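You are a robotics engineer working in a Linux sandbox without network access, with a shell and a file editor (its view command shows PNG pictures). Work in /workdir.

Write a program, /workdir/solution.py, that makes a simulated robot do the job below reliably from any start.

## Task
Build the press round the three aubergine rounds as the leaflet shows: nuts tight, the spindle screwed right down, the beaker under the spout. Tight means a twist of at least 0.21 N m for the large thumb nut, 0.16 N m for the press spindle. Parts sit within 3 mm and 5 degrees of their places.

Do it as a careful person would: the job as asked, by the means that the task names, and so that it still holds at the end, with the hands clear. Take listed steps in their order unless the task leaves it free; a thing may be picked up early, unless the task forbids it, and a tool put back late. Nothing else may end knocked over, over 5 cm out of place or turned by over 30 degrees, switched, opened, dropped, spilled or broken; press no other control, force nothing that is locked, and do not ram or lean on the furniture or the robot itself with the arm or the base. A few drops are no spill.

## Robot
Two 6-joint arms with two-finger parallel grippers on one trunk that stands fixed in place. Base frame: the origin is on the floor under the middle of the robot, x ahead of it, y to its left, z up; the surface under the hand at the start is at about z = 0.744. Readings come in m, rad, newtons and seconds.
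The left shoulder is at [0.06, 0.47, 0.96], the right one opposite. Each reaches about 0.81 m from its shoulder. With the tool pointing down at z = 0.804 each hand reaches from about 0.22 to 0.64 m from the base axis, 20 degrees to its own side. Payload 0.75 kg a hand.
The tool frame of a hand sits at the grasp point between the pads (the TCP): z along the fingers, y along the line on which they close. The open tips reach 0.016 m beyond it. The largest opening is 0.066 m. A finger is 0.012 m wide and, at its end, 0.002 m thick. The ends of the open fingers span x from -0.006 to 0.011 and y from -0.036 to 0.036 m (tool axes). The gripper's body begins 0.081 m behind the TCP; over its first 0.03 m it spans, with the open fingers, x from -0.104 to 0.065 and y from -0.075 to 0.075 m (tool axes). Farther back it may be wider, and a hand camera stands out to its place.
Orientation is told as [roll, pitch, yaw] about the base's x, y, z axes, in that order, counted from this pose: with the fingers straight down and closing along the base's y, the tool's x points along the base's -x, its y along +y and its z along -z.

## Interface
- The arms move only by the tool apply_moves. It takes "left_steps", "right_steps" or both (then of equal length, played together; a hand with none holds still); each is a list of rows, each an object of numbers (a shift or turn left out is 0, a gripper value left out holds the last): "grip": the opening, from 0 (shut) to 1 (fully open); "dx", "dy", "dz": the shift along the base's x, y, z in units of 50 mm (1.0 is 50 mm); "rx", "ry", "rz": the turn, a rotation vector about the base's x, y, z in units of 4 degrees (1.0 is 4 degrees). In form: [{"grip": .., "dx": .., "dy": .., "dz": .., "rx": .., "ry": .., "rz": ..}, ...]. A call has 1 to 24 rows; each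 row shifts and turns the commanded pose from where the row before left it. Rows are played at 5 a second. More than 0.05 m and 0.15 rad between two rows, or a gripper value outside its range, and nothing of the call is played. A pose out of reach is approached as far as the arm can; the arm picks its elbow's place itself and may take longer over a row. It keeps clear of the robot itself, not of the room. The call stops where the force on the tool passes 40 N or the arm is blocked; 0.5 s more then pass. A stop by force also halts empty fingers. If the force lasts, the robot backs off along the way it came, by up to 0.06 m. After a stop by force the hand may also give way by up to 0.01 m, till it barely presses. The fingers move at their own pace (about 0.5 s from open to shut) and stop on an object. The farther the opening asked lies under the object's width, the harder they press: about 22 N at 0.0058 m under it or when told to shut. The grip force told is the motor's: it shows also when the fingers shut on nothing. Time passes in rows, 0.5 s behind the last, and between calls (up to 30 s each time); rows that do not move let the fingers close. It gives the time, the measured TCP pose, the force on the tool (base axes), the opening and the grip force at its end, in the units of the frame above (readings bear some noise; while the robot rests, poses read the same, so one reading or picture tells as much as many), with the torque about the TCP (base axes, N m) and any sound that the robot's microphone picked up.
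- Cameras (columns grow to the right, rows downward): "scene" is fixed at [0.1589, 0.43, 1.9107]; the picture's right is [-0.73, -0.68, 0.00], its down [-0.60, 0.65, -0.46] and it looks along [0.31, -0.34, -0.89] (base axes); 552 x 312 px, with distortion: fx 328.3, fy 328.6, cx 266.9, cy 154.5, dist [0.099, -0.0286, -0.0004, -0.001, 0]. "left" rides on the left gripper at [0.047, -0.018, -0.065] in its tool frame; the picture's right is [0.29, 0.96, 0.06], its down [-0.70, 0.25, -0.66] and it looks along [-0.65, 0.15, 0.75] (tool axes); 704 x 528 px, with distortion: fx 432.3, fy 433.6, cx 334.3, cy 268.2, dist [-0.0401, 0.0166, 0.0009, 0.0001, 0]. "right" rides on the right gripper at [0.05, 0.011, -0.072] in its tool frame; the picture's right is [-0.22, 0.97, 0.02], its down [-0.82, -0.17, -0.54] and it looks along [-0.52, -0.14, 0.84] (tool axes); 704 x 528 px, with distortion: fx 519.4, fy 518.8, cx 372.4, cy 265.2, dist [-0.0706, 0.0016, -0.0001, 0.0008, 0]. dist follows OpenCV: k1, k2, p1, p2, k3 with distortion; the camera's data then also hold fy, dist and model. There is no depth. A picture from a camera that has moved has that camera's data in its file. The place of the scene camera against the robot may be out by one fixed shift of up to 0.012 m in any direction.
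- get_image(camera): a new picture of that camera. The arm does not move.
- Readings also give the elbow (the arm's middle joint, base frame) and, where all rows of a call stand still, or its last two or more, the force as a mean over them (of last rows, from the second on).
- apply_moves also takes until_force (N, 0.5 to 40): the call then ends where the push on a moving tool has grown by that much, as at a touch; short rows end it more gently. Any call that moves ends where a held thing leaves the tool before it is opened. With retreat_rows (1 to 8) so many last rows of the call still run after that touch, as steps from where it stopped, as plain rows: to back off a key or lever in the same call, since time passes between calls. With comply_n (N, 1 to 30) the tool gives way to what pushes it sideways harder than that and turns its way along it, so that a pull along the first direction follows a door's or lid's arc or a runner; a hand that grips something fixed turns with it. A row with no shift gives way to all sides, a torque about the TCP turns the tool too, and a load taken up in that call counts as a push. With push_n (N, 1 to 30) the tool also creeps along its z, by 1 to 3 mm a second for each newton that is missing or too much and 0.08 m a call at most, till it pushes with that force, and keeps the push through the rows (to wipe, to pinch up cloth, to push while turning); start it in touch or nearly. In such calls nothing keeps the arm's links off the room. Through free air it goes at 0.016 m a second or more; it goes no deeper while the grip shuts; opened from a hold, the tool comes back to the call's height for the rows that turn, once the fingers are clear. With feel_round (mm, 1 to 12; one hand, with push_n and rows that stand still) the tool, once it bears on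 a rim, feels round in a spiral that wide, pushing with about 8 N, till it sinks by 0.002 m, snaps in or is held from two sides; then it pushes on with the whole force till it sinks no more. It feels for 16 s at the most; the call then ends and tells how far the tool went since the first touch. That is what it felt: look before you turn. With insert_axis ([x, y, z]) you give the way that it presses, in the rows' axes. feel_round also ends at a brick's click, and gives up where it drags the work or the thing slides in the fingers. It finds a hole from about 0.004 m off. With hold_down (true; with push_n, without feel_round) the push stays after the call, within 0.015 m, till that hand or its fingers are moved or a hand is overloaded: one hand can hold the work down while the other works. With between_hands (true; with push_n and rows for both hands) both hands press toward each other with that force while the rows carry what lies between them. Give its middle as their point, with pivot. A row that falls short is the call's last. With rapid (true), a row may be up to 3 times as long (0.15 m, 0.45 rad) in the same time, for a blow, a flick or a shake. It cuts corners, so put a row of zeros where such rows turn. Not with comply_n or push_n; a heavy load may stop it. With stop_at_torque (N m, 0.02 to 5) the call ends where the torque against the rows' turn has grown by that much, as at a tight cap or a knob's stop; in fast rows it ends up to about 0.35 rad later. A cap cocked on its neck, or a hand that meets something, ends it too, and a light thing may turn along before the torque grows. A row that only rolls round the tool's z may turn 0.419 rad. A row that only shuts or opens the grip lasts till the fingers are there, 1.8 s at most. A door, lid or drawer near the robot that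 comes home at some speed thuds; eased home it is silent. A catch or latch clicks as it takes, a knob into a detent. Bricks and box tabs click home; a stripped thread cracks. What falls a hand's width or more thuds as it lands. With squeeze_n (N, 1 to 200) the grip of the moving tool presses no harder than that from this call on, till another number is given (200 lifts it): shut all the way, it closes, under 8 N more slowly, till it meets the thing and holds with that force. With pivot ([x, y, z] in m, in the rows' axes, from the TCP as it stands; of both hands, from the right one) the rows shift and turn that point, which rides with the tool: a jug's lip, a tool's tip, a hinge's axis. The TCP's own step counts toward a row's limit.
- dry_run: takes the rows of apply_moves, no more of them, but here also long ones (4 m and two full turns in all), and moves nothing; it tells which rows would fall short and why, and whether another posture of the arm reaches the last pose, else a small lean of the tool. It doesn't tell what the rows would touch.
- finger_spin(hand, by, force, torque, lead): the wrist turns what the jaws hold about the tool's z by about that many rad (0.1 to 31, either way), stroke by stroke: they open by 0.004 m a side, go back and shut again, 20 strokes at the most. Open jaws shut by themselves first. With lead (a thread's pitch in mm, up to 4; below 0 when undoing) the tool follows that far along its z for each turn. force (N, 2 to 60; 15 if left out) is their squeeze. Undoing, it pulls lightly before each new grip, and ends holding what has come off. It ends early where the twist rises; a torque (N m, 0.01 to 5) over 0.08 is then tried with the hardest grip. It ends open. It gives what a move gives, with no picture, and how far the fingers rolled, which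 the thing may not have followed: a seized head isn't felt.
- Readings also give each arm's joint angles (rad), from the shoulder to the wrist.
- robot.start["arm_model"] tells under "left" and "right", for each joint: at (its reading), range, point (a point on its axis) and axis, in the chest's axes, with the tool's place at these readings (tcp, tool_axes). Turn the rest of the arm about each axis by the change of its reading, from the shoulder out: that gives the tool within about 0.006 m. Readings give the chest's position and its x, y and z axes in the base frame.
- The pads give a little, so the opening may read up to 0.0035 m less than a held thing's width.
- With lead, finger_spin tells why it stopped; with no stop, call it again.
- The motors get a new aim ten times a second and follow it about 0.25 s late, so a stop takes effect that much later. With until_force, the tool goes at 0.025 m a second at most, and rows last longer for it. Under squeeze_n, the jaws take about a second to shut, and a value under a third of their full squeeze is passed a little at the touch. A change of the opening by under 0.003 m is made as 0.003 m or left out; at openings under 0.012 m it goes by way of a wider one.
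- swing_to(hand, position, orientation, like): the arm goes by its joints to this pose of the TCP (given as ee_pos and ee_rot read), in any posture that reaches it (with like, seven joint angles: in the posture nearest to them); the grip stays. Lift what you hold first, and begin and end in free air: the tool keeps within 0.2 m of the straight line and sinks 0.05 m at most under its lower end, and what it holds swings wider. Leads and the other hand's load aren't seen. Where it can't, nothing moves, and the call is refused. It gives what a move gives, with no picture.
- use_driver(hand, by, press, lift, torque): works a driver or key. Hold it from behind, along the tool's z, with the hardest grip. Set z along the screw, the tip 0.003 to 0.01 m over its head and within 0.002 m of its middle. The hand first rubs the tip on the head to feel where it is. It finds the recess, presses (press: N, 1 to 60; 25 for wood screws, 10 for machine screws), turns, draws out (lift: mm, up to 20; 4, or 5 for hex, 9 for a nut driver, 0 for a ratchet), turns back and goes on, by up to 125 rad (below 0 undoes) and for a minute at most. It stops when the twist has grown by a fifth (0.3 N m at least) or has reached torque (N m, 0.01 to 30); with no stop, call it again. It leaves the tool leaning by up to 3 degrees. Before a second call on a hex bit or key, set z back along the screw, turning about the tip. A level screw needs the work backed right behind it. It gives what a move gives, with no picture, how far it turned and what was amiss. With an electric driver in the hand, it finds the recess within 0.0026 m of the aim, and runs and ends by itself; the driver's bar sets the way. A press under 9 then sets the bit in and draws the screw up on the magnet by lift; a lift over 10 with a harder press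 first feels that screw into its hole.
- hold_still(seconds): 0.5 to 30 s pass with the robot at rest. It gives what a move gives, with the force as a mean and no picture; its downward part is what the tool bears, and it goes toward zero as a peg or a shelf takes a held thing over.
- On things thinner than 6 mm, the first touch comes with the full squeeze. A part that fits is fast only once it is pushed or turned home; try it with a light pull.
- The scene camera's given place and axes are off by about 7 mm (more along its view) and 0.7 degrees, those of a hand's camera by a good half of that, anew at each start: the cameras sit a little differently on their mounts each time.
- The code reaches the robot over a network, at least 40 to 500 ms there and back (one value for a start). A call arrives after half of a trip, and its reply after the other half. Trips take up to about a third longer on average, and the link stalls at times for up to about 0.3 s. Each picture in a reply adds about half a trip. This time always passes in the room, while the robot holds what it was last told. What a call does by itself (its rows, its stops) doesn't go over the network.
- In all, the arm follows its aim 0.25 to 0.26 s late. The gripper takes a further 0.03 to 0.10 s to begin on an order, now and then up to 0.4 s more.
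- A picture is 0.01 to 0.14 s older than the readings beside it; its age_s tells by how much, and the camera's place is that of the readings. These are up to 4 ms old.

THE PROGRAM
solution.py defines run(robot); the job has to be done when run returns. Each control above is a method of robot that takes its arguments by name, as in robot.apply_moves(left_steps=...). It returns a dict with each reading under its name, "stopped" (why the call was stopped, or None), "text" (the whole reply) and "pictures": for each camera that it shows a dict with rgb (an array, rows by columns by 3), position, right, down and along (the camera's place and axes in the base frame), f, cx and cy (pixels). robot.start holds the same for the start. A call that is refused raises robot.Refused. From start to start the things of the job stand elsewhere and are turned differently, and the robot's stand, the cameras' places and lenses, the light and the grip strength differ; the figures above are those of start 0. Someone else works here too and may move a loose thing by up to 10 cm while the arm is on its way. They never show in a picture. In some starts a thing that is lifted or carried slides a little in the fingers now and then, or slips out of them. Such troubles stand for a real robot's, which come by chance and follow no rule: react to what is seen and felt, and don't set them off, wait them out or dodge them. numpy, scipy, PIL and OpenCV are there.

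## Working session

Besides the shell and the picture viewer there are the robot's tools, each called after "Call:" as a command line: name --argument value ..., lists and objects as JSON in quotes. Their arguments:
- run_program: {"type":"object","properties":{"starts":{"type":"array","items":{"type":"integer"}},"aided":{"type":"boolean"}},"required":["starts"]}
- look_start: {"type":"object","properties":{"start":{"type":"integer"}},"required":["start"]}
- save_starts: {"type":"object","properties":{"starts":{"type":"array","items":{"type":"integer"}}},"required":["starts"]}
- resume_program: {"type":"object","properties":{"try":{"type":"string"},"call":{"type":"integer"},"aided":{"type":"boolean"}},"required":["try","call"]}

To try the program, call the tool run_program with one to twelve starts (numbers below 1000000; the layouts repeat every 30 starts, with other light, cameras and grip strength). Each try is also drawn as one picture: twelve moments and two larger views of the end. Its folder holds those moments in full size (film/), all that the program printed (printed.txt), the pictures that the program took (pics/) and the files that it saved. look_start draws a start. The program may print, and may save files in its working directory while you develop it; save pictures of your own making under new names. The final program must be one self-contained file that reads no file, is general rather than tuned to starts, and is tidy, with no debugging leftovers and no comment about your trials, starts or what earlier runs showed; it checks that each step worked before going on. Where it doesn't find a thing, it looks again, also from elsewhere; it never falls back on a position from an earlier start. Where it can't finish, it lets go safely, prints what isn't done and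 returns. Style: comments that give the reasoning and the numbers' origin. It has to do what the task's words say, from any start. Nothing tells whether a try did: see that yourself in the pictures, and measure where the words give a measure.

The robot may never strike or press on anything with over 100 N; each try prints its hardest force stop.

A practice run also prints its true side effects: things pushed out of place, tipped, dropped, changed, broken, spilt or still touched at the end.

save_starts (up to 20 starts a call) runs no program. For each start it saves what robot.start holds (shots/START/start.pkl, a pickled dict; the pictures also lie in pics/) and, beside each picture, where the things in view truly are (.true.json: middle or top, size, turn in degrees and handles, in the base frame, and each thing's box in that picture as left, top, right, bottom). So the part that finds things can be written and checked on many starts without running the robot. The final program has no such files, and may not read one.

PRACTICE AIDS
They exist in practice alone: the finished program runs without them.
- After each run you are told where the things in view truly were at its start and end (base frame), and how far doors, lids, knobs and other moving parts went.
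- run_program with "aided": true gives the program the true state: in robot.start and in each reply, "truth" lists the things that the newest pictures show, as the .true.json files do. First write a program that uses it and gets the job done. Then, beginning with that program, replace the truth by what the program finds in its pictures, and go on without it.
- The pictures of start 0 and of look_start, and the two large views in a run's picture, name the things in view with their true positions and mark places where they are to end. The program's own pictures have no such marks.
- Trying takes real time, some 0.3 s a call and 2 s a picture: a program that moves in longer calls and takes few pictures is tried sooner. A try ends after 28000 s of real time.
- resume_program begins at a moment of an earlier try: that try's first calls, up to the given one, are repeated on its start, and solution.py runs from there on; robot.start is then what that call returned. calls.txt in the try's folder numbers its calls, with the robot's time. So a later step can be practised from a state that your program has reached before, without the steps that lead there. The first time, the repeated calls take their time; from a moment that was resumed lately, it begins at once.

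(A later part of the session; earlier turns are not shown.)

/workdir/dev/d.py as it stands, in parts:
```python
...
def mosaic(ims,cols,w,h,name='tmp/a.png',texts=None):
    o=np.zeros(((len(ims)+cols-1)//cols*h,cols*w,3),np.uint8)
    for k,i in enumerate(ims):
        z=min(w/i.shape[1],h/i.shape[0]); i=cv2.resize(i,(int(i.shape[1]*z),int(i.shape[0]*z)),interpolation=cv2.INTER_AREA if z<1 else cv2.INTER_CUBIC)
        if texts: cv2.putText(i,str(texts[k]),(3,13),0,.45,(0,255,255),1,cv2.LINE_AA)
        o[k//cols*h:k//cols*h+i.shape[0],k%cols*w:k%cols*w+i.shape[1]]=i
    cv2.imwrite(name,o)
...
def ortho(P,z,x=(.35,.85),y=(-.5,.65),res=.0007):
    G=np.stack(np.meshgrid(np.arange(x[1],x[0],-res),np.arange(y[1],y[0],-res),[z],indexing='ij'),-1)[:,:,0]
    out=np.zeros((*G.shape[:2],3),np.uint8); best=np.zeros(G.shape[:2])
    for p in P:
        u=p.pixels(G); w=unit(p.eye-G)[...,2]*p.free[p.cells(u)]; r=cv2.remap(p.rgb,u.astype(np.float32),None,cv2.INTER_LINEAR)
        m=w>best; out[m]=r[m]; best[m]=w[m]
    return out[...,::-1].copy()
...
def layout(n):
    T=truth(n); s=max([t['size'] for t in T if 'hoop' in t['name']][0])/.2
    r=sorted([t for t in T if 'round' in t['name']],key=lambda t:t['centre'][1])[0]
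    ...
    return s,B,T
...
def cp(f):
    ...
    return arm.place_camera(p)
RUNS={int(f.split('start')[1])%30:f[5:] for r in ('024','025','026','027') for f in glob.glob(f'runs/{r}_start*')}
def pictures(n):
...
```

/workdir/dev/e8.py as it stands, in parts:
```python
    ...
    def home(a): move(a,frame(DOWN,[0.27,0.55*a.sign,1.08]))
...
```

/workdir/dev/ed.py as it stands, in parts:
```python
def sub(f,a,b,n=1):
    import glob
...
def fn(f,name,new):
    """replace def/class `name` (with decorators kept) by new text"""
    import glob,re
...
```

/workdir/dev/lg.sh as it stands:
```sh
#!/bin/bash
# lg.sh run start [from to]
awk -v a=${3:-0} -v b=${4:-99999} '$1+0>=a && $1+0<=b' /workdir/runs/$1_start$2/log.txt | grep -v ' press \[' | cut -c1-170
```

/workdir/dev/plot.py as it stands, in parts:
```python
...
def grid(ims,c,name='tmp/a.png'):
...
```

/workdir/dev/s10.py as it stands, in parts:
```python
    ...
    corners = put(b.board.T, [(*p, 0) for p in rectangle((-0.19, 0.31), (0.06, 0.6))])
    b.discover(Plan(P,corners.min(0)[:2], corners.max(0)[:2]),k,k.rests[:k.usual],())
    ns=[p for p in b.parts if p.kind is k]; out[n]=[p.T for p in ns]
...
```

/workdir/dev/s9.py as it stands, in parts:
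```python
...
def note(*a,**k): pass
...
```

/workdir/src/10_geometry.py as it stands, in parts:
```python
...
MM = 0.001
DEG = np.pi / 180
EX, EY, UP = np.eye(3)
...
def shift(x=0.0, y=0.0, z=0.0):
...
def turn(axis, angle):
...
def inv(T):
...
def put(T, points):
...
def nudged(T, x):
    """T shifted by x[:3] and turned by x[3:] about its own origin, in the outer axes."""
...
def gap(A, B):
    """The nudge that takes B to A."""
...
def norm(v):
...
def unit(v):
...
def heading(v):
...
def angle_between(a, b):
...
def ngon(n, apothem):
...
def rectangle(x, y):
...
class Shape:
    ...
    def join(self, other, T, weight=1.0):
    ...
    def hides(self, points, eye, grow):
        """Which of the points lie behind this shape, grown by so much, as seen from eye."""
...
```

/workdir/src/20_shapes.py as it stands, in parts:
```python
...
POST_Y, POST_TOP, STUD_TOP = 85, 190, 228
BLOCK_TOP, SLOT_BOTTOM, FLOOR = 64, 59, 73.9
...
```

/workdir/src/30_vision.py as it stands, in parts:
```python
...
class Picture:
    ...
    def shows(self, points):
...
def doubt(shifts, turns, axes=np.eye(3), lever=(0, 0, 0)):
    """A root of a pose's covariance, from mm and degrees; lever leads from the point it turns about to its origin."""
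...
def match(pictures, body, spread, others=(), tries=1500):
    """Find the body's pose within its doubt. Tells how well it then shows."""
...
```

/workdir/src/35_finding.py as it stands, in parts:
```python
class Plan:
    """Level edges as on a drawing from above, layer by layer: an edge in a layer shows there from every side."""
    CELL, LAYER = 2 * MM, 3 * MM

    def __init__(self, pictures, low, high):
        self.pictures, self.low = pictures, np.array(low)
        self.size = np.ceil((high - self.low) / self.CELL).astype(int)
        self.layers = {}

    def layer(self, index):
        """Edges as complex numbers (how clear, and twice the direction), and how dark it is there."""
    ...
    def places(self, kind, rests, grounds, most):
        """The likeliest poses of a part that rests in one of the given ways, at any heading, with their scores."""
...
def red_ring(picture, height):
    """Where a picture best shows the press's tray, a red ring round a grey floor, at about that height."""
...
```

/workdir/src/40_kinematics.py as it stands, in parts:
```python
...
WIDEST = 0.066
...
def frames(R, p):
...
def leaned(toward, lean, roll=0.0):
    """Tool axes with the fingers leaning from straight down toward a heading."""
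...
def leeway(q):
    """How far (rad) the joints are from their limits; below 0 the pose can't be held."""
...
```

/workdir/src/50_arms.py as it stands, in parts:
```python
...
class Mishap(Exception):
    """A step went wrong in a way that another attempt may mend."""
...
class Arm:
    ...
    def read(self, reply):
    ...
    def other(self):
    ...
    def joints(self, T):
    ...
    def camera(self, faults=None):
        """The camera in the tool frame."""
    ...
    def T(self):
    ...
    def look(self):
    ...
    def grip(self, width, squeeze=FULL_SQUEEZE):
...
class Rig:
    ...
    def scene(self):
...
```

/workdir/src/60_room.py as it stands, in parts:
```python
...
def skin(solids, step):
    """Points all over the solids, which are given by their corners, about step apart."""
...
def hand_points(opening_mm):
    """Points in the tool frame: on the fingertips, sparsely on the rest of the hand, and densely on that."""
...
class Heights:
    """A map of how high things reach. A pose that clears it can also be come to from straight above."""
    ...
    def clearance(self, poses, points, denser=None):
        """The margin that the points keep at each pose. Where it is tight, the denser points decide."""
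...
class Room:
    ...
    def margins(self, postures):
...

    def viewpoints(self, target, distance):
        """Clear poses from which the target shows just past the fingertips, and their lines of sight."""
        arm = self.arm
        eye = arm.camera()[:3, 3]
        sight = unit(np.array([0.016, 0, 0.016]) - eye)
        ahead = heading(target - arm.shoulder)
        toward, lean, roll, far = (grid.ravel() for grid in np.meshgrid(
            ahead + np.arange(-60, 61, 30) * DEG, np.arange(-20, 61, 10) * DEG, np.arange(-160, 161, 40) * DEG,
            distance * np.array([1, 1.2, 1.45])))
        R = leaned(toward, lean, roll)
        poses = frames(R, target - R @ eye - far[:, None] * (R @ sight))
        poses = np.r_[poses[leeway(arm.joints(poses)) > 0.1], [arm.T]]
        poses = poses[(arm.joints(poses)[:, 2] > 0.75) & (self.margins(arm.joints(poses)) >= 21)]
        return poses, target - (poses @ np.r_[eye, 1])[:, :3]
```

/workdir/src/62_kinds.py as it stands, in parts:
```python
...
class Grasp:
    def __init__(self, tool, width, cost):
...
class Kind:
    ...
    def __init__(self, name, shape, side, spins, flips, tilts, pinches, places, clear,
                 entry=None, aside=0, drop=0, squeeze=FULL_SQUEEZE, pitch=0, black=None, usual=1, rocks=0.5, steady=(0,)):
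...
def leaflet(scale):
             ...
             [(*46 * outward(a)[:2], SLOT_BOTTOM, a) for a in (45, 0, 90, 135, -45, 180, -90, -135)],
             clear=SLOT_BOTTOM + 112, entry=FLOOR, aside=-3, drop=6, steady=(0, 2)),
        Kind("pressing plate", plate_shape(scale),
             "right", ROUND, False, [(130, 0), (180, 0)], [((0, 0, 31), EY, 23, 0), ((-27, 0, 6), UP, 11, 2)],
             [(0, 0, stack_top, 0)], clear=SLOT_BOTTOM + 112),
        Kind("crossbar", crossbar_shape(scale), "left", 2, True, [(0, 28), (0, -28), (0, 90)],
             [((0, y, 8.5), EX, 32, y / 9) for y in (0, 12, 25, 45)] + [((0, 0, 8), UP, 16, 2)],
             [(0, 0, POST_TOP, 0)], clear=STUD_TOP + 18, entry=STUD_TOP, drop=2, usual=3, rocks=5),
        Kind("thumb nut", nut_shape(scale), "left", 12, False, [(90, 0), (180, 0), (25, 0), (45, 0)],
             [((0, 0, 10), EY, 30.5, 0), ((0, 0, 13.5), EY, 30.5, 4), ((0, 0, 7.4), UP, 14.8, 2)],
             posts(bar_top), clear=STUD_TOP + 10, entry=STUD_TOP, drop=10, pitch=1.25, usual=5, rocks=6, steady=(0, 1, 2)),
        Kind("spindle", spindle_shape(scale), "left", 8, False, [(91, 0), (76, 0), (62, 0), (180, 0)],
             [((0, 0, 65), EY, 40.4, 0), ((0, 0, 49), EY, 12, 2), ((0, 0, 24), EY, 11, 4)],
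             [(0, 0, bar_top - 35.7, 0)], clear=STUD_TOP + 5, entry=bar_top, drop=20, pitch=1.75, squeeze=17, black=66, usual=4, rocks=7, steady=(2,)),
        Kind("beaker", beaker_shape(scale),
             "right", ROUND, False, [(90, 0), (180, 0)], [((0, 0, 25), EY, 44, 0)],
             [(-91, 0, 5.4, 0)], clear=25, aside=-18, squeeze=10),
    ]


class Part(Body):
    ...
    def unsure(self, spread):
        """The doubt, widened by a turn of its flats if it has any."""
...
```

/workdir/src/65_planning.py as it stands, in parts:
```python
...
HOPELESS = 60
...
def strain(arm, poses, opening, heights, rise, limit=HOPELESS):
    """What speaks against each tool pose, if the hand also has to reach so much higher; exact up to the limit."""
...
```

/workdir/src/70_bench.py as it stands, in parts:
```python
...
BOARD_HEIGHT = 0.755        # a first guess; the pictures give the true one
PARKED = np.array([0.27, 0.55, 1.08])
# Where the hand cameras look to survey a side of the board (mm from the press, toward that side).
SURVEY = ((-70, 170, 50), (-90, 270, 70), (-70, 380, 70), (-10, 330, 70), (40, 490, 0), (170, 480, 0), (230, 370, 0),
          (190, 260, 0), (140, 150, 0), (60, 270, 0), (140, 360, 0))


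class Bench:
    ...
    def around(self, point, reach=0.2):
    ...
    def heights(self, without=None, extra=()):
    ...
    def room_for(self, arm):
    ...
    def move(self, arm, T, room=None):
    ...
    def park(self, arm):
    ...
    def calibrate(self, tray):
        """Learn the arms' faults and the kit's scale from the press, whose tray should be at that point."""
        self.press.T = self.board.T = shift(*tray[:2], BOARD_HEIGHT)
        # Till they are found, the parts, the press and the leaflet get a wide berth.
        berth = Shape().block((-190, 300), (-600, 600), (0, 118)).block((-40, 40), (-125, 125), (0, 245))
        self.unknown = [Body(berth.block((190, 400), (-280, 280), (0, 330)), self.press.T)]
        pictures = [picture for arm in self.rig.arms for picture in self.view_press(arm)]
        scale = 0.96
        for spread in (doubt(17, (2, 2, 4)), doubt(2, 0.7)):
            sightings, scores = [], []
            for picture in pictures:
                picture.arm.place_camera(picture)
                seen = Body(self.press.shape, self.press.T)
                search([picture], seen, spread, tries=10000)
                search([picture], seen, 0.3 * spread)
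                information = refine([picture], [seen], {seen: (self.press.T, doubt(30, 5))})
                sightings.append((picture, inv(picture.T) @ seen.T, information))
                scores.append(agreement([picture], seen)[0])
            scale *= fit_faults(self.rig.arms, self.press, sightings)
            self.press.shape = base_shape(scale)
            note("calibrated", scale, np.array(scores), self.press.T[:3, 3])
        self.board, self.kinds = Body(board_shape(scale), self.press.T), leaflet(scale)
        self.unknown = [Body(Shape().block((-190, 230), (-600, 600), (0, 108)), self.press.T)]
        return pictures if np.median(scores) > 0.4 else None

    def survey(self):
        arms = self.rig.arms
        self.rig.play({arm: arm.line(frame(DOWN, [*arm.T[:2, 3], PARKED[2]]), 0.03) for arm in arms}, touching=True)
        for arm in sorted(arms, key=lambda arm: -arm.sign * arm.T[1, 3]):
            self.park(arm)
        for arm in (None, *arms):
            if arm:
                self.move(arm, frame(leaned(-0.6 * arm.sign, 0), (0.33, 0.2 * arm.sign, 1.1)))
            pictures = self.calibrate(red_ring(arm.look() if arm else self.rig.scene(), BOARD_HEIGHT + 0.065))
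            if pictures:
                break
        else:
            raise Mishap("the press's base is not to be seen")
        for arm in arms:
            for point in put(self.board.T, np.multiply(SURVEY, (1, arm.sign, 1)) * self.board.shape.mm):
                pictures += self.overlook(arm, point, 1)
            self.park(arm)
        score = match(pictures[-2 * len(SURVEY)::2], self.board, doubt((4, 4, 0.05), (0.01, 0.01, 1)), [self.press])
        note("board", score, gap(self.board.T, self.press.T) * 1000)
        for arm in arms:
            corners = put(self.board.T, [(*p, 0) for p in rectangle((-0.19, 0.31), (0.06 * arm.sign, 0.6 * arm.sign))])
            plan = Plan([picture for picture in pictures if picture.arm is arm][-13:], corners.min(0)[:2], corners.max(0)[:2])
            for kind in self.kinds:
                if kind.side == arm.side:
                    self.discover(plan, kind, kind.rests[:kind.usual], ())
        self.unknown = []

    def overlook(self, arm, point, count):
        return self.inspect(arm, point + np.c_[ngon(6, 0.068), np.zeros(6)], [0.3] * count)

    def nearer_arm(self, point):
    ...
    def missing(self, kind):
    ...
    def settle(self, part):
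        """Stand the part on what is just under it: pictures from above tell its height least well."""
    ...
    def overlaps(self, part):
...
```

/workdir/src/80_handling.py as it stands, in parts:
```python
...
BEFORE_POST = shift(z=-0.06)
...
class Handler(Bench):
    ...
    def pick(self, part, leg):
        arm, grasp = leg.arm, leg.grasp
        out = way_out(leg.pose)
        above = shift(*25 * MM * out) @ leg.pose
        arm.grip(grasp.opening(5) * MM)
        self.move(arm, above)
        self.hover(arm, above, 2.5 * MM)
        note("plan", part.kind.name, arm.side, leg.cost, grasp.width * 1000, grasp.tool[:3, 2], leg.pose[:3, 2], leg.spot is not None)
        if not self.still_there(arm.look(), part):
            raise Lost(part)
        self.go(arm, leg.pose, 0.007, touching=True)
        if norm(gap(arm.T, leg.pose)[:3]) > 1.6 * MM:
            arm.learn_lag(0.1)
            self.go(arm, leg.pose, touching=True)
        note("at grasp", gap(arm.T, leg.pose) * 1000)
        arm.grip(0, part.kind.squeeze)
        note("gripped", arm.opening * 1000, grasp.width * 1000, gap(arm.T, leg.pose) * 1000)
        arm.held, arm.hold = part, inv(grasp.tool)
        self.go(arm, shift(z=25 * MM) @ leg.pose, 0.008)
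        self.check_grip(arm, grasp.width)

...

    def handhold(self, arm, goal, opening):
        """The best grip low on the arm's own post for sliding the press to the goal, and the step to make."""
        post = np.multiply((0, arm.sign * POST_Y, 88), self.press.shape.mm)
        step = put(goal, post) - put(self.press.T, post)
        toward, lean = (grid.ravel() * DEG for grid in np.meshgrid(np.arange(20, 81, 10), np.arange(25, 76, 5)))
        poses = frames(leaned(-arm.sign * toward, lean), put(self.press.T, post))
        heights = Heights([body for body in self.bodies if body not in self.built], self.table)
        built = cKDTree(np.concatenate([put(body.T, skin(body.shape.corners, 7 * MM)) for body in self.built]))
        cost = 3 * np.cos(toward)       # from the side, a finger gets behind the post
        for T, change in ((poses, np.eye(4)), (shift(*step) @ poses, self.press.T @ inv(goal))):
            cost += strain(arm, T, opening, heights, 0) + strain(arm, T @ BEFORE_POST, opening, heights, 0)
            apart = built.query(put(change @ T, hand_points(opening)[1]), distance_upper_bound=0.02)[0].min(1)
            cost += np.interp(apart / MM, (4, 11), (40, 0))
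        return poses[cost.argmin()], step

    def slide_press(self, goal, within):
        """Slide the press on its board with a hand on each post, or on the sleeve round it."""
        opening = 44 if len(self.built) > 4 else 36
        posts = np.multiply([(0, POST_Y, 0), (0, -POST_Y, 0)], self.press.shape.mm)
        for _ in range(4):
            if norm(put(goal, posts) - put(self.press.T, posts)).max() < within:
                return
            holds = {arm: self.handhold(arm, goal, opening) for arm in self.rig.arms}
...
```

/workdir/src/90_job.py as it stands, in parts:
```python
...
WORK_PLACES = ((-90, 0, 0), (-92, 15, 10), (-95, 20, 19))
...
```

```bash
cd /workdir && sed -i "s/('024','025','026','027')/('024','025','026','027','028')/" dev/d.py && for s in 11 12 13 16 17 21 28 5; do echo "== $s"; grep -E 'stave|nut|spindle|hoop' runs/028_start$s/log.txt | cut -d' ' -f3- | cut -c1-80; done; sed -i 's/for n in range(30)/for n in map(int,sys.argv[1:])/' dev/s5.py; python dev/s5.py 11 12 13 16 17 21 28 5
```

```text
== 11
stave [1.19 1.18 1.09 1.06 1.06 1.05 1.02 1.   0.68 0.59 0.57 0.54 0.54 0.53 0.5
thumb nut [1.08 0.66 0.63 0.63 0.48 0.43 0.42 0.41] 
spindle [1.25 0.64 0.59 0.57 0.56 0.54] 
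hoop [1.16 0.33 0.31 0.31 0.24 0.24] 
== 12
stave [1.02 0.94 0.94 0.92 0.9  0.85 0.8  0.78 0.66 0.5  0.49 0.48 0.44 0.44 0.4
thumb nut [1.08 0.94 0.57 0.57 0.52 0.43 0.4  0.39] 
spindle [0.83 0.42 0.4  0.39 0.37 0.32] 
hoop [1.2  0.29 0.26 0.25 0.22 0.18] 
== 13
stave [1.03 1.01 1.   0.99 0.99 0.96 0.95 0.92 0.52 0.49 0.47 0.45 0.42 0.41 0.4
thumb nut [1.1  0.94 0.65 0.61 0.56 0.55 0.54 0.53] 
spindle [0.84 0.67 0.51 0.47 0.47 0.44] 
hoop [1.22 0.4  0.3  0.29 0.25 0.23] 
== 16
stave [1.01 0.98 0.95 0.91 0.89 0.88 0.88 0.88 0.52 0.52 0.51 0.5  0.47 0.47 0.4
thumb nut [1.13 1.   0.6  0.55 0.55 0.5  0.37 0.32] 
spindle [1.04 0.57 0.48 0.44 0.43 0.39] 
hoop [1.18 0.33 0.31 0.3  0.25 0.23] 
== 17
stave [1.06 1.06 1.05 1.01 1.   0.98 0.91 0.88 0.55 0.52 0.51 0.5  0.47 0.43 0.4
thumb nut [1.19 0.92 0.67 0.61 0.54 0.53 0.46 0.44] 
spindle [1.15 0.59 0.56 0.52 0.5  0.49] 
hoop [1.27 0.31 0.3  0.29 0.28 0.26] 
== 21
stave [0.95 0.92 0.91 0.89 0.87 0.87 0.85 0.83 0.6  0.55 0.5  0.43 0.42 0.41 0.4
thumb nut [1.02 0.7  0.54 0.52 0.49 0.4  0.38 0.37] 
spindle [0.68 0.52 0.5  0.49 0.46 0.45] 
hoop [1.32 0.43 0.39 0.33 0.28 0.28] 
== 28
stave [1.21 1.14 1.13 1.13 1.12 1.12 0.95 0.77 0.72 0.65 0.63 0.61 0.61 0.54 0.5
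thumb nut [1.33 1.01 0.69 0.63 0.58 0.49 0.49 0.43] 
spindle [1.4  0.74 0.73 0.63 0.54 0.52] 
hoop [1.04 0.25 0.25 0.25 0.23 0.22] 
== 5
stave [1.01 0.89 0.89 0.85 0.83 0.83 0.83 0.76 0.62 0.55 0.5  0.46 0.43 0.37 0.3
thumb nut [1.25 0.96 0.68 0.66 0.55 0.47 0.34 0.33] 
spindle [1.06 0.5  0.48 0.46 0.41 0.37] 
hoop [1.28 0.42 0.31 0.31 0.28 0.28] 
11 ['thumb nut'] [] [(array([140., 151.,   8.]), 1.0), (array([168., 370.,  14.]), 0.25)]
12 [] [] [(array([121., 289.,   8.]), 1.0), (array([106.,  99.,   8.]), 1.0), (array([207., 377.,   7.]), 0.06)]
13 [] [('ossbar', array([ 53., 456.,   6.]))] [(array([139., 260.,   8.]), 1.0), (array([144., 123.,   8.]), 1.0), (array([193., 347.,  11.]), -0.06)]
16 [] [] [(array([211., 255.,  -1.]), 0.93), (array([147., 123.,   8.]), 1.0), (array([155., 275.,  15.]), 0.27)]
17 [] [] [(array([211., 349.,  -0.]), 0.93), (array([192., 215.,   2.]), 0.94), (array([218., 458.,   2.]), 0.26)]
21 ['thumb nut'] [] [(array([ 94., 246.,   8.]), 1.0), (array([193., 360.,  10.]), 0.43)]
28 ['beaker'] [(' stave', array([-119.,  186.,   50.]))] [(array([ 78., 156.,   8.]), 1.0), (array([214., 249.,  -6.]), 0.95), (array([216., 338.,   9.]), 0.45)]
5 [] [] [(array([192., 339.,   8.]), 1.0), (array([127., 148.,   8.]), 1.0), (array([168., 430.,  10.]), 0.41)]
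```

View /workdir/tmp/a.png

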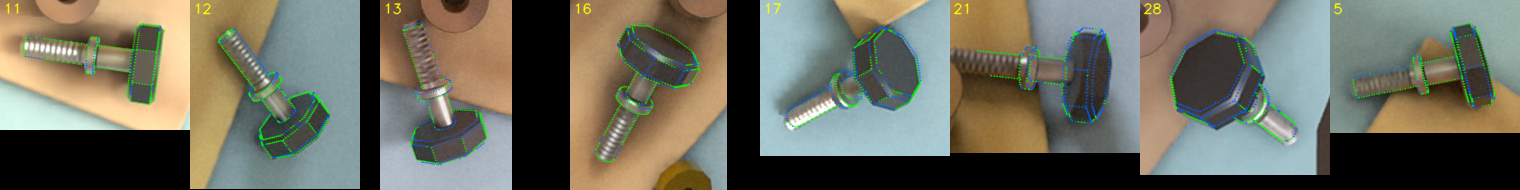

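```bash
cd /workdir && grep beaker runs/028_start*/log.txt | cut -c1-100; cat > dev/s13.py <<'E'
exec(open('dev/d.py').read())
ims=[]
for n,x,y in ((28,(.36,.82),(-.3,.5)),(11,(.55,.9),(.05,.55)),(21,(.5,.85),(.05,.55))):
    b,P=pictures(n); ims.append(ortho(P[14:],b.board.T[2,3]+.005,x,y))
    print(n,len(P),[np.round(put(inv(b.board.T),p.middle)/b.board.shape.mm) for p in b.parts if p.kind.name=='stave'])
mosaic(ims,3,560,400)
E
python dev/s13.py
```

```text
runs/028_start11/log.txt:82 230s beaker [1.39 0.35 0.33 0.31 0.23 0.23] 
runs/028_start12/log.txt:81 225s beaker [1.4  0.27 0.25 0.22 0.2  0.2 ] 
runs/028_start13/log.txt:82 219s beaker [1.22 0.38 0.22 0.21 0.19 0.19] 
runs/028_start16/log.txt:82 233s beaker [1.3  0.33 0.29 0.28 0.28 0.26] 
runs/028_start17/log.txt:81 234s beaker [1.39 0.29 0.29 0.28 0.28 0.22] 
runs/028_start21/log.txt:78 197s beaker [1.36 0.44 0.34 0.34 0.33 0.32] 
runs/028_start28/log.txt:76 220s beaker [0.23 0.21 0.2  0.19 0.17 0.15] 
runs/028_start5/log.txt:81 230s beaker [1.31 0.45 0.36 0.35 0.35 0.28] 
28 37 [array([-24., 299.,  50.]), array([-23., 359.,  51.]), array([-92., 299.,  50.]), array([-92., 359.,  49.]), array([-92., 237.,  48.]), array([-24., 239.,  50.]), array([-24., 178.,  49.]), array([-90., 326.,  53.])]
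11 37 [array([-49., 236.,  50.]), array([-45., 293.,  50.]), array([-24., 359.,  51.]), array([-23., 180.,  50.]), array([-92., 360.,  49.]), array([-91., 300.,  50.]), array([-121.,  244.,   50.]), array([-116.,  179.,   50.])]
21 37 [array([-54., 355.,  50.]), array([-67., 282.,  50.]), array([-49., 182.,  51.]), array([-91., 360.,  48.]), array([-92., 240.,  51.]), array([-24., 240.,  50.]), array([-24., 300.,  50.]), array([-92., 180.,  49.])]
```

View /workdir/tmp/a.png

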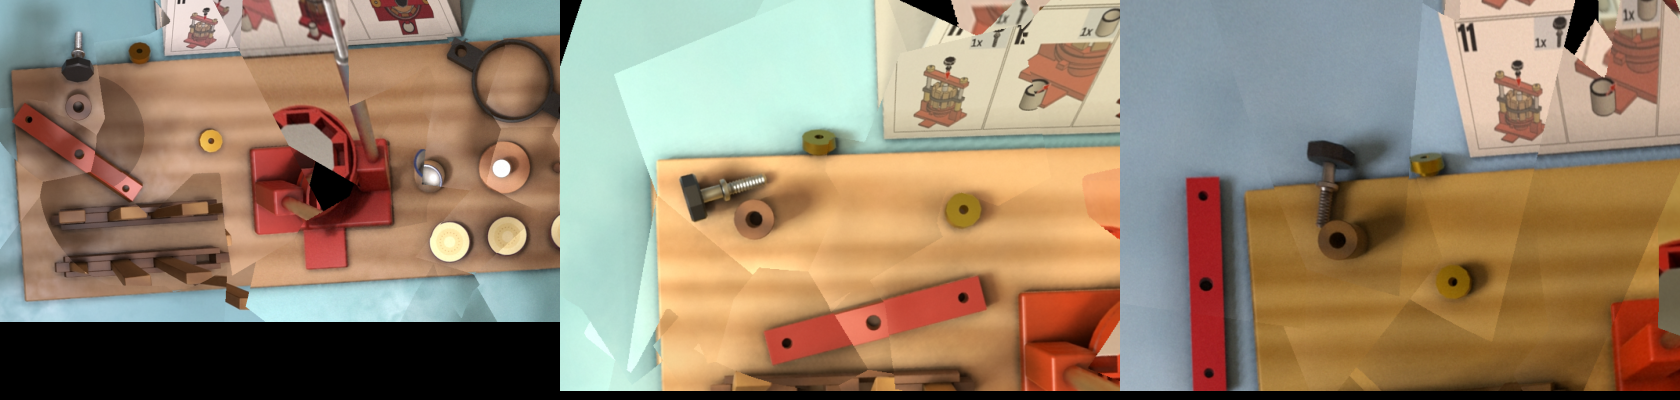

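```bash
cd /workdir && cp -r src tmp/src_028 && cat > tmp/e.py <<'E'
exec(open('dev/ed.py').read())
fn('60','viewpoints','''
    def viewpoints(self, targets, distance):
        """Clear poses from which one of the targets shows just past the fingertips, and the camera's place in each."""
        arm = self.arm
        eye = arm.camera()[:3, 3]
        sight = unit(np.array([0.016, 0, 0.016]) - eye)
        aside, lean, roll, far = (grid.ravel() for grid in np.meshgrid(
            np.arange(-60, 61, 30) * DEG, np.arange(-20, 61, 10) * DEG, np.arange(-160, 161, 40) * DEG,
            distance * np.array([1, 1.2, 1.45])))
        targets = np.random.default_rng(0).choice(targets, len(far))
        R = leaned(heading((targets - arm.shoulder).T) + aside, lean, roll)
        poses = frames(R, targets - R @ eye - far[:, None] * (R @ sight))
        poses = np.r_[poses[leeway(arm.joints(poses)) > 0.1], [arm.T]]
        poses = poses[(arm.joints(poses)[:, 2] > 0.75) & (self.margins(arm.joints(poses)) >= 21)]
        if not len(poses):
            raise Mishap("there is no place to look from")
        return poses, (poses @ np.r_[eye, 1])[:, :3]
''')
fn('70','inspect','''
    def ready_to_look(self, arm):
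        """Open the fingers, which would fill the picture. Returns the arm's room."""
        if arm.opening < WIDEST - 2 * MM:
            if self.heights().clearance(arm.T[None], np.concatenate(hand_points(66)))[0] < 6:
                self.park(arm)
            arm.grip(WIDEST)
        return self.room_for(arm)

    def inspect(self, arm, points, distances, slope, without=None, then=None):
        """Pictures that show the points from about these distances, and from different sides.

        slope is how steeply they should look down; the last one is taken near the tool pose `then`.
        """
        target, room = points.mean(0), self.ready_to_look(arm)
        poses, eyes = room.viewpoints([target], min(distances))
        unseen = ~arm.view.shows((points - poses[:, None, :3, 3]) @ poses[:, :3, :3])
        for body in (*self.around(target), arm.other.body()):
            if body is not without:
                there = inv(body.T)
                unseen |= np.array([body.shape.hides(put(there, eyes), point, -MM) for point in put(there, points)]).T
        q, ways = arm.joints(poses), unit(target - eyes)
        cost = 4 * unseen.mean(1) + 2 * (np.arcsin(-ways[:, 2]) - slope) ** 2 + 0.1 * q[:, 3] ** 2
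        pictures = []
        for distance in distances:
            travel = abs(q - arm.q).max(1)
            if then is not None:
                travel = travel * (len(pictures) == 0) + 2 * abs(q - arm.joints(then)).max(1)
            best = (cost + 8 * abs(norm(target - eyes) - distance) + 0.35 * travel + 0.2 * (travel > 0.01)).argmin()
            if abs(q[best] - arm.q).max() > 0.01:
                self.move(arm, poses[best], room)
            pictures.append(arm.look())
            cost += 2.5 * np.exp(-(angle_between(ways, ways[best]) / 0.7) ** 2)
        return pictures

    def scan(self, arm, points, count):
        """So many pictures that between them show each point often, from steeply above and close by."""
        room = self.ready_to_look(arm)
        poses, eyes = room.viewpoints(points, 0.26)
        sights = eyes[:, None] - points
        worth = arm.view.shows((points - poses[:, None, :3, 3]) @ poses[:, :3, :3]) * unit(sights)[..., 2] ** 3
        worth *= np.minimum(0.3 / norm(sights), 1)
        wanted, chosen, pictures = np.ones(len(points)), [], []
        for _ in range(count):
            chosen.append((worth @ wanted).argmax())
            wanted *= 1 - 0.65 * worth[chosen[-1]]
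            worth[norm(eyes - eyes[chosen[-1]]) < 0.07] *= 0.2
        while chosen:
            chosen.sort(key=lambda k: -abs(arm.joints(poses[k]) - arm.q).max())
            self.move(arm, poses[chosen.pop()], room)
            pictures.append(arm.look())
        return pictures
''')
sub('70','''        for arm in arms:
            for point in put(self.board.T, np.multiply(SURVEY, (1, arm.sign, 1)) * self.board.shape.mm):
                pictures += self.overlook(arm, point, 1)
            self.park(arm)
        score = match(pictures[-2 * len(SURVEY)::2], self.board, doubt((4, 4, 0.05), (0.01, 0.01, 1)), [self.press])
        note("board", score, gap(self.board.T, self.press.T) * 1000)
        for arm in arms:
            corners = put(self.board.T, [(*p, 0) for p in rectangle((-0.19, 0.31), (0.06 * arm.sign, 0.6 * arm.sign))])
            plan = Plan([picture for picture in pictures if picture.arm is arm][-13:], corners.min(0)[:2], corners.max(0)[:2])
            for kind in self.kinds:
                if kind.side == arm.side:
                    self.discover(plan, kind, kind.rests[:kind.usual], ())
        self.unknown = []

    def overlook(self, arm, point, count):
        return self.inspect(arm, point + np.c_[ngon(6, 0.068), np.zeros(6)], [0.3] * count)
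''','''        for arm in arms:
            # Each arm takes its half of the board and the table round it; the tall parts stand in front.
            points = np.r_[lattice((-160, 270), (90, 540), 5), lattice((-140, 20), (140, 410), 100)]
            points = put(self.board.T, points * [1, arm.sign, 1] * self.board.shape.mm)
            plan = Plan(self.scan(arm, points, 12), points)
            self.park(arm)
            match(plan.pictures[::2], self.board, doubt((2, 2, 0.05), (0.01, 0.01, 0.4)), [self.press])
            note("board", gap(self.board.T, self.press.T) * 1000)
            for kind in self.kinds:
                if kind.side == arm.side:
                    self.discover(plan, kind)
        for kind in self.kinds:
            if self.missing(kind):
                self.hunt(kind)
        self.unknown = []
''')
sub('70','''# Where the hand cameras look to survey a side of the board (mm from the press, toward that side).
SURVEY = ((-70, 170, 50), (-90, 270, 70), (-70, 380, 70), (-10, 330, 70), (40, 490, 0), (170, 480, 0), (230, 370, 0),
          (190, 260, 0), (140, 150, 0), (60, 270, 0), (140, 360, 0))
''','''

def lattice(x, y, z):
    """Points all over a level rectangle."""
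    return np.array([(a, b, z) for a in np.linspace(*x, 10) for b in np.linspace(*y, 10)])
''')
fn('70','hunt','''
    def hunt(self, kind, near=None):
        """Look for a missing part, patch by patch, beginning where it was last known to be."""
        if near is None:
            near = put(self.board.T, [0.1, 0.3 if kind.side == "left" else -0.3, 0])
        across = [(x, y) for x in (0.3, 0.5, 0.7) for y in self.board.T[1, 3] + np.arange(-0.5, 0.51, 0.2)]
        for x, y in [near[:2], *sorted(np.array(across), key=lambda centre: norm(centre - near[:2]))]:
            points = lattice((x - 0.12, x + 0.12), (y - 0.12, y + 0.12), self.board.T[2, 3])
            points[::2] += 2 * kind.middle
            arm = self.nearer_arm(points.mean(0))
            self.park(arm.other)
            plan = Plan(self.scan(arm, points, 5), points)
            self.discover(plan, kind)
            self.discover(plan, kind, self.press.T[2, 3] + np.multiply((10.4, 16, FLOOR), self.press.shape.mm))
            note("hunted", x, y, self.missing(kind), show=(plan.pictures, [p for p in self.parts if p.kind is kind], []))
            if not self.missing(kind):
                return
        raise Mishap(f"a {kind.name} is not to be found")
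''')
fn('70','discover','''
    def drafts(self, plan, kind, rests, count, ledges=()):
        """The likeliest parts of a kind in the plan, on the ledges or else on the table or the board, best first."""
        grounds = ledges if len(ledges) else np.linspace(self.table, self.board.T[2, 3], 3)
        drawn = ((score, Part(kind, T)) for score, T in plan.places(kind, rests, grounds, 80))
        found = []
        for score, part in itertools.islice((pair for pair in drawn if not self.overlaps(pair[1])), count):
            pictures = [picture for picture in plan.pictures if picture.shows(put(part.T, kind.points)).mean() > 0.3]
            pictures = sorted(pictures, key=lambda picture: norm(picture.eye - part.middle))[:6]
            spread = doubt((2, 2, 3), (kind.rocks, kind.rocks, 8), lever=part.T[:3, 3] - part.middle)
            found.append((score + match(pictures, part, part.unsure(spread), self.around(part.middle), 800), part))
        note(kind.name, np.sort([score for score, _ in found])[::-1])
        return sorted(found, key=lambda pair: -pair[0])

    def discover(self, plan, kind, ledges=()):
        """Add the missing parts of a kind that the plan shows, lying in a usual way or else in any."""
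        for rests in (kind.rests[:kind.usual], kind.rests[kind.usual:]):
            if rests and self.missing(kind):
                for score, part in self.drafts(plan, kind, rests, 2 * self.missing(kind) + 5, ledges):
                    # True parts score 0.75 to 1.5, chance likenesses mostly under 0.7.
                    if score > 0.72 and self.missing(kind) and not self.overlaps(part):
                        self.parts.append(part)
                        self.settle(part)
''')
sub('35','''    def __init__(self, pictures, low, high):
        self.pictures, self.low = pictures, np.array(low)
        self.size = np.ceil((high - self.low) / self.CELL).astype(int)
''','''    def __init__(self, pictures, points):
        self.pictures, self.low = pictures, points.min(0)[:2] - self.RIM
        self.size = np.ceil((points.max(0)[:2] + self.RIM - self.low) / self.CELL).astype(int)
''')
sub('35','CELL, LAYER = 2 * MM, 3 * MM','CELL, LAYER, RIM = 2 * MM, 3 * MM, 60 * MM')
sub('62','[(90, 0), (180, 0), (25, 0), (45, 0)],','[(90, 0), (180, 0), (22, 0), (45, 0), (67, 0)],')
sub('62','usual=5, rocks=6','usual=6, rocks=7')
sub('62','[(91, 0), (76, 0), (62, 0), (180, 0)]','[(91, 0), (76, 0), (62, 0), (106, 0), (180, 0)]')
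sub('62','squeeze=17, black=66, usual=4','squeeze=14, black=66, usual=5')
sub('70','''        return pictures if np.median(scores) > 0.4 else None''','''        return np.median(scores) > 0.4''')
sub('70','''            pictures = self.calibrate(red_ring(arm.look() if arm else self.rig.scene(), BOARD_HEIGHT + 0.065))
            if pictures:
''','''            if self.calibrate(red_ring(arm.look() if arm else self.rig.scene(), BOARD_HEIGHT + 0.065)):
''')
E
python tmp/e.py; grep -n "overlook\|inspect(" src/*.py; grep -n "spindle" runs/024_start9/log.txt | tail -3;  dev/lg.sh 024 9 262 360
```

```text
src/70_bench.py:65:    def inspect(self, arm, points, distances, slope, without=None, then=None):
src/80_handling.py:38:        pictures = self.inspect(arm, part.sample(), [0.19 + 0.6 * size, 0.13 + 0.8 * size], 62 * DEG, part, then)
src/80_handling.py:97:        pictures = self.inspect(arm.other, points, [0.16 + part.kind.radius] * 2, 35 * DEG, part) + [arm.look()]
src/80_handling.py:219:        self.register(self.inspect(arm, points, [0.25, 0.25], 55 * DEG), slide)
src/90_job.py:28:        pictures = self.inspect(arm, part.sample(), [0.17 + kind.radius] * 2, 40 * DEG, part)
55:175 544s CHECKPOINT spindle0 
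91:300 1159s followed spindle [0.29 0.33 0.19] [ -2.12  -2.46   0.34 -28.43  58.17 216.28] v0300.jpg
93:300 1159s CHECKPOINT spindle0t 
262 977s turned 2.526 [ 0.39  0.16  1.64 -2.23 -5.46 -0.95] 0.220 37.700 17.700 
266 1001s turned 2.119 [-0.1  -0.05  1.85 -2.2  -5.52  1.04] 0.190 37.700 17.200 
270 1025s turned 1.712 [ 0.19 -0.46  1.75 -4.22 -3.75  2.21] 0.200 37.400 17.200 
274 1042s turned 1.305 [ 0.16 -0.71  2.04 -0.49 -6.12  7.39] 0.110 37.200 16.800 
275 1049s turned 1.305 [ 0.09 -0.51  1.58 -4.63 -7.14  2.65] 0.120 37.200 17.500 
276 1055s turned 1.305 [ 0.49 -0.57  1.75 -5.15 -5.67  6.  ] 0.170 37.200 17.700 
280 1073s turned 0.898 [ 0.25 -0.61  2.06  0.48 -4.41  9.42] 0.100 37.200 17.900 
281 1079s turned 0.898 [-0.   -0.31  1.8  -3.69 -6.74  6.72] 0.120 37.200 17.400 
282 1086s turned 0.898 [-0.21 -0.58  1.86 -5.2  -5.62  3.94] 0.160 37.200 17.400 
286 1102s turned 0.491 [-0.24 -0.92  1.94  0.22 -6.4   0.68] 0.060 37.200 16.800 
287 1109s turned 0.491 [-0.11 -0.52  1.68 -5.08 -6.4   4.23] 0.120 37.200 17.300 
288 1115s turned 0.491 [ 0.47 -0.4   1.54 -7.1   0.33 20.18] 0.390 37.200 17.200 
292 1135s turned 0.085 [ 0.15 -0.63  1.13 -9.77  0.67 27.22] 0.520 39.800 17.200 
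300 1159s followed spindle [0.29 0.33 0.19] [ -2.12  -2.46   0.34 -28.43  58.17 216.28] v0300.jpg
300 1159s checked 1.337 3.703 [-2.76 -1.7   0.34] 
300 1159s CHECKPOINT spindle0t 
303 1168s handhold left [ 0.2  -0.54 -0.82] 0.183 [ 1.24  0.09  0.5   1.78 -9.63  2.88] 
307 1214s handhold right [ 0.14  0.81 -0.57] 0.281 [-2.66  0.93 -0.73 -0.57  6.48  1.46] 
310 1244s slid [ 91.9  -18.53   0.    47.2  -19.48  -0.  ] [ 97.09 -14.65   0.1   51.44 -22.09   0.08] [([-23.9, 14.4, 5.8], 0.0146), ([-19.8, -9.0, 6.1], 0.0122)] 
311 1248s slid [ 95.6  -18.66   0.    48.82 -19.68  -0.  ] [ 97.09 -14.65   0.1   51.44 -22.09   0.08] [([-23.0, 10.3, 3.5], 0.0146), ([-19.4, -7.0, 6.5], 0.012)] 
312 1251s slid [ 95.52 -18.69   0.    48.38 -19.71  -0.  ] [ 97.09 -14.65   0.1   51.44 -22.09   0.08] [([16.4, -6.8, -5.4], 0.0146), ([19.7, 10.4, -7.3], 0.012)] 
322 1277s CHECKPOINT back 
329 1298s followed beaker [0.5  0.48 0.44] [-1.3   0.17 -0.2   0.56 -1.77  3.43] v0329.jpg
329 1298s glance 0.535 155.525 
332 1310s plan beaker right 0.860 40.919 [ 0.5   0.   -0.87] [ 0.    0.5  -0.87] False 
333 1310s glance 0.622 140.313 
334 1312s at grasp [-0.24  0.7   0.11 -4.43  0.59  0.82] 
335 1314s gripped 40.000 40.919 [ 0.24  1.02 -0.19 -2.3  -1.93 -0.61] 
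336 1317s turn 0.372 
345 1362s followed beaker [0.51 0.49 0.47] [  1.49   0.85  -0.56  20.92 -38.1    0.41] v0345.jpg
349 1371s placed [-0.57  0.86  0.04  2.06  2.69  2.97] 
357 1391s followed beaker [0.55] [-0.58  0.91 -0.46 -8.51 11.48  0.04] v0357.jpg
357 1391s checked 1.216 0.819 [-0.58  0.91 -0.46] 
357 1391s CHECKPOINT beaker0 
359 1399s CHECKPOINT end 
```

```bash
cd /workdir && cat > tmp/e.py <<'E'
exec(open('dev/ed.py').read())
fn('80','handhold','''
    def handhold(self, arm, goal, opening):
        """The cost and the pose of the best grip low on the arm's own post for sliding the press, and the step to make."""
        mm = self.press.shape.mm
        toward, lean, height = (grid.ravel() for grid in np.meshgrid(
            np.arange(10, 91, 10) * DEG, np.arange(20, 76, 5) * DEG, (82, 90, 98)))
        posts = np.outer(height, UP * mm) + arm.sign * POST_Y * mm * EY
        step = put(goal, posts[0]) - put(self.press.T, posts[0])
        poses = frames(leaned(-arm.sign * toward, lean), put(self.press.T, posts))
        heights = Heights([body for body in self.bodies if body not in self.built], self.table)
        built = cKDTree(np.concatenate([put(body.T, skin(body.shape.corners, 7 * MM)) for body in self.built]))
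        on_the_way = [shift(*share * step) @ poses for share in np.linspace(0, 1, 9)]
        ends = [T @ nudged(np.eye(4), share * gap(BEFORE_POST, np.eye(4))) for T in on_the_way[::8] for share in (0, 0.5, 1)]
        cost = np.max([strain(arm, T, opening - 20, heights, 0) for T in on_the_way]
                      + [strain(arm, T, opening, heights, 0) for T in ends], 0)
        # From the side, a finger gets behind the post. The higher the grip, the sooner the press tips.
        cost += np.cos(toward) + 0.03 * (height - height.min())
        for T in (poses, self.press.T @ inv(goal) @ on_the_way[-1]):
            apart = built.query(put(T, hand_points(opening)[1]), distance_upper_bound=0.02)[0].min(1)
            cost += np.interp(apart / MM, (3, 4, 11), (HOPELESS, 15, 0))
        return cost.min(), poses[cost.argmin()], step
''')
sub('80','''        arm.held, arm.hold = part, inv(grasp.tool)
''','''        # Taken at a slant, the part may or may not have tipped into the grip.
        tipped = leg.pose @ inv(grasp.tool)
        slant = min((gap(T, tipped) for T in part.T @ part.kind.likes), key=norm)
        arm.held, arm.hold = part, inv(leg.pose) @ nudged(tipped, slant / 2)
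''')
E
python tmp/e.py; cat > dev/s14.py <<'E'
exec(open('dev/d.py').read())
np.set_printoptions(precision=2)
def note(*a,**k): pass
def show(b,goal,op):
    o=[]
    for arm in b.rig.arms:
        c,T,_=b.handhold(arm,goal,op); o.append(f"{c:5.1f}({np.degrees(heading(T[:3,2])):3.0f},{np.degrees(np.arccos(-T[2,2])):2.0f},{(T[2,3]-b.press.T[2,3])/b.press.shape.mm:2.0f})")
    return ' '.join(o)
for n in map(int,sys.argv[1:]):
    b=cp(RUNS[n]+'/survey'); s=b.board.shape.mm; _,B,T=layout(n); C=b.board.T@inv(B); home=b.press.T
    k=b.kinds[3]; b.parts=[p for p in b.parts if p.kind is not k]+[Part(k,C@shift(*t['centre'])@turn(UP,(t['yaw']+90)*DEG)@shift(*-k.middle)) for t in T if 'stave' in t['name']]
    t=time.time(); G=[b.board.T@shift(x*s,y*s)@turn(UP,a*DEG) for x,y,a in WORK_PLACES]
    out=[show(b,g,36) for g in G[::2]]
    b.press.T=G[2]; b.parts=[p for p in b.parts if p.kind is b.kinds[8]]
    for k in b.kinds[:8]:
        for pl in k.places: q=Part(k,b.press.T@pl); q.place=pl; b.parts.append(q)
    out+=[show(b,home@shift(-d),44) for d in (0,.02)]
    print(n,' | '.join(out),f'{time.time()-t:.0f}s',flush=True)
E
(python dev/s14.py $(seq 0 14) > tmp/o1 & python dev/s14.py $(seq 15 29) > tmp/o2; wait; cat tmp/o1 tmp/o2)
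```

```text
0   2.1(-10,45,90)   1.3( 80,55,82) |   2.1(-10,45,90)   1.3( 80,55,82) |   2.6(-90,60,90)   2.9( 90,60,90) |   2.6(-90,60,90)   2.3( 90,60,90) 3s
1   2.5(-10,50,98)   1.2( 90,55,82) |   2.5(-10,50,98)   1.2( 90,55,82) |   4.4(-90,60,90)   3.2( 90,60,90) |   4.4(-90,60,90)   3.2( 90,60,90) 2s
2   2.9(-10,50,98)   1.5( 80,55,82) |   4.4(-10,50,98)   1.5( 80,55,82) |   4.8(-90,65,82)   4.6( 90,65,90) |   4.8(-90,65,82)   3.4( 90,65,90) 2s
3   3.5(-10,45,90)   1.6( 80,55,82) |   3.8(-10,45,98)   1.6( 80,55,82) |   2.1(-90,60,90)   3.5( 90,60,90) |   2.1(-90,60,90)   2.4( 90,60,90) 2s
4   1.9(-20,45,90)   1.2( 90,55,82) |   1.9(-20,45,90)   1.2( 90,55,82) |   5.1(-90,60,90)   3.1( 90,60,90) |   5.1(-90,60,90)   3.1( 90,60,90) 2s
5  17.2(-10,45,82)   1.3( 90,55,82) |  17.8(-10,45,82)   1.3( 90,55,82) |   3.3(-90,65,90)   2.3( 90,65,90) |   3.3(-90,65,90)   2.3( 90,65,90) 2s
6   2.1(-10,45,90)   1.1( 90,55,82) |   2.1(-10,45,90)   1.1( 90,50,90) |   2.1(-90,60,90)   1.5( 90,60,90) |   2.1(-90,60,90)   1.5( 90,60,90) 2s
7   2.0(-10,45,90)   1.2( 90,55,82) |   2.0(-10,45,90)   1.2( 90,55,82) |   3.7(-90,60,90)   1.8( 90,60,90) |   3.7(-90,60,90)   1.8( 90,60,90) 2s
8   2.4(-10,50,98)   1.1( 90,55,82) |   2.5(-10,50,98)   1.1( 90,55,82) |   3.2(-90,60,90)   1.9( 90,65,90) |   3.2(-90,60,90)   1.9( 90,65,90) 2s
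9   2.1(-10,45,90)   1.2( 90,50,90) |   2.1(-10,45,90)   1.2( 90,50,90) |   1.8(-90,60,82)   1.7( 90,60,90) |   1.8(-90,60,82)   1.5( 90,60,90) 2s
10   2.5(-10,50,98)   1.2( 90,55,82) |   2.6(-10,50,98)   1.2( 90,55,82) |   2.1(-90,65,82)   2.0( 90,65,90) |   2.1(-90,65,82)   1.7( 90,65,90) 2s
11   2.6(-10,50,98)   1.5( 80,55,82) |   2.7(-10,50,98)   1.5( 80,55,82) |   1.9(-90,60,90)   3.0( 80,65,90) |   1.9(-90,60,90)   2.3( 90,60,90) 3s
12   2.9(-10,50,98)   1.2( 90,55,82) |   4.0(-10,50,98)   1.1( 90,55,82) |   3.2(-90,65,90)   3.5( 90,65,90) |   3.2(-90,65,90)   3.5( 90,65,90) 2s
13   2.4(-10,50,98)   1.1( 90,55,82) |   2.4(-10,50,98)   1.1( 90,55,82) |   7.9(-90,60,90)   2.9( 90,65,90) |   7.9(-90,60,90)   2.9( 90,65,90) 2s
14  16.7(-10,45,98)   2.2( 70,50,98) |  17.5(-10,45,98)   1.7( 70,50,98) |   1.5(-90,65,82)   4.2( 80,65,90) |   1.5(-90,65,82)   4.0( 90,65,90) 2s
15   3.1(-10,50,98)   1.1( 90,55,82) |   4.1(-10,50,98)   1.1( 90,55,82) |   4.4(-90,65,90)   2.7( 90,65,90) |   4.4(-90,65,90)   2.5( 90,65,90) 2s
16  12.4(-10,45,90)   2.3( 80,55,82) |  16.5(-10,45,98)   1.9( 70,55,82) |   1.6(-90,65,82)   5.2( 80,65,90) |   1.6(-90,65,82)   3.7( 90,65,90) 2s
17   2.1(-10,45,90)   1.1( 90,55,82) |   2.1(-10,45,90)   1.1( 90,55,82) |   2.4(-90,60,90)   1.5( 90,60,90) |   2.4(-90,60,90)   1.5( 90,60,90) 2s
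18   4.4(-10,45,90)   1.7( 30,45,90) |   6.5(-80,35,98)   1.7( 30,45,90) |   1.6(-90,65,82)   3.7( 80,60,90) |   1.6(-90,65,82)   2.7( 90,60,90) 2s
19   2.2(-10,45,90)   1.4( 80,50,90) |   2.2(-10,45,90)   1.3( 80,50,90) |   2.1(-90,60,90)   2.1( 90,60,90) |   2.1(-90,60,90)   1.6( 90,60,90) 2s
20   5.1(-10,50,98)   1.4( 80,55,82) |  18.8(-10,45,82)   1.4( 80,55,82) |   3.7(-90,65,90)   3.3( 90,65,90) |   3.7(-90,65,90)   2.3( 90,65,90) 2s
21   2.0(-10,45,90)   1.1( 90,55,82) |   2.1(-10,45,90)   1.1( 90,55,82) |   3.8(-90,60,90)   1.8( 90,60,90) |   3.8(-90,60,90)   1.8( 90,60,90) 2s
22  21.4(-10,30,98)   2.4( 30,55,90) |  25.0(-10,30,98)   2.1( 70,50,98) |   2.5(-90,65,90)   5.3( 80,60,90) |   2.5(-90,65,90)   4.2( 90,65,90) 2s
23   2.7(-10,50,98)   1.2( 90,55,82) |   2.8(-10,50,98)   1.1( 90,55,82) |   7.4(-90,60,82)   3.3( 90,65,82) |   7.4(-90,60,82)   3.2( 90,65,82) 2s
24   4.7(-10,50,98)   1.5( 80,55,82) |  15.3(-10,45,98)   1.3( 80,55,82) |   1.9(-90,65,82)   3.2( 90,65,90) |   1.9(-90,65,82)   2.7( 90,65,90) 2s
25   2.4(-10,50,98)   1.1( 90,55,82) |   2.5(-10,50,98)   1.0( 90,55,82) |   3.1(-90,65,82)   2.5( 90,65,90) |   3.1(-90,65,82)   2.4( 90,65,90) 2s
26   2.1(-10,45,90)   1.1( 90,55,82) |   2.2(-10,45,90)   1.1( 90,50,90) |   1.6(-90,65,82)   1.7( 90,60,90) |   1.6(-90,65,82)   1.7( 90,60,90) 2s
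27   2.7(-10,50,98)   1.2( 90,55,82) |   3.5(-10,50,98)   1.2( 90,55,82) |   2.8(-90,65,90)   2.7( 90,65,90) |   2.8(-90,65,90)   2.5( 90,65,90) 2s
28   3.1(-10,50,98)   1.5( 80,55,82) |   4.0(-10,50,98)   1.3( 80,55,82) |   3.4(-90,65,90)   2.7( 90,65,90) |   3.4(-90,65,90)   2.2( 90,65,82) 2s
29  20.4(-10,30,90)   1.8( 80,55,82) |  23.7(-10,30,90)   1.8( 80,55,82) |   2.6(-90,65,90)   4.6( 90,65,90) |   2.6(-90,65,90)   3.3( 90,65,90) 2s
```

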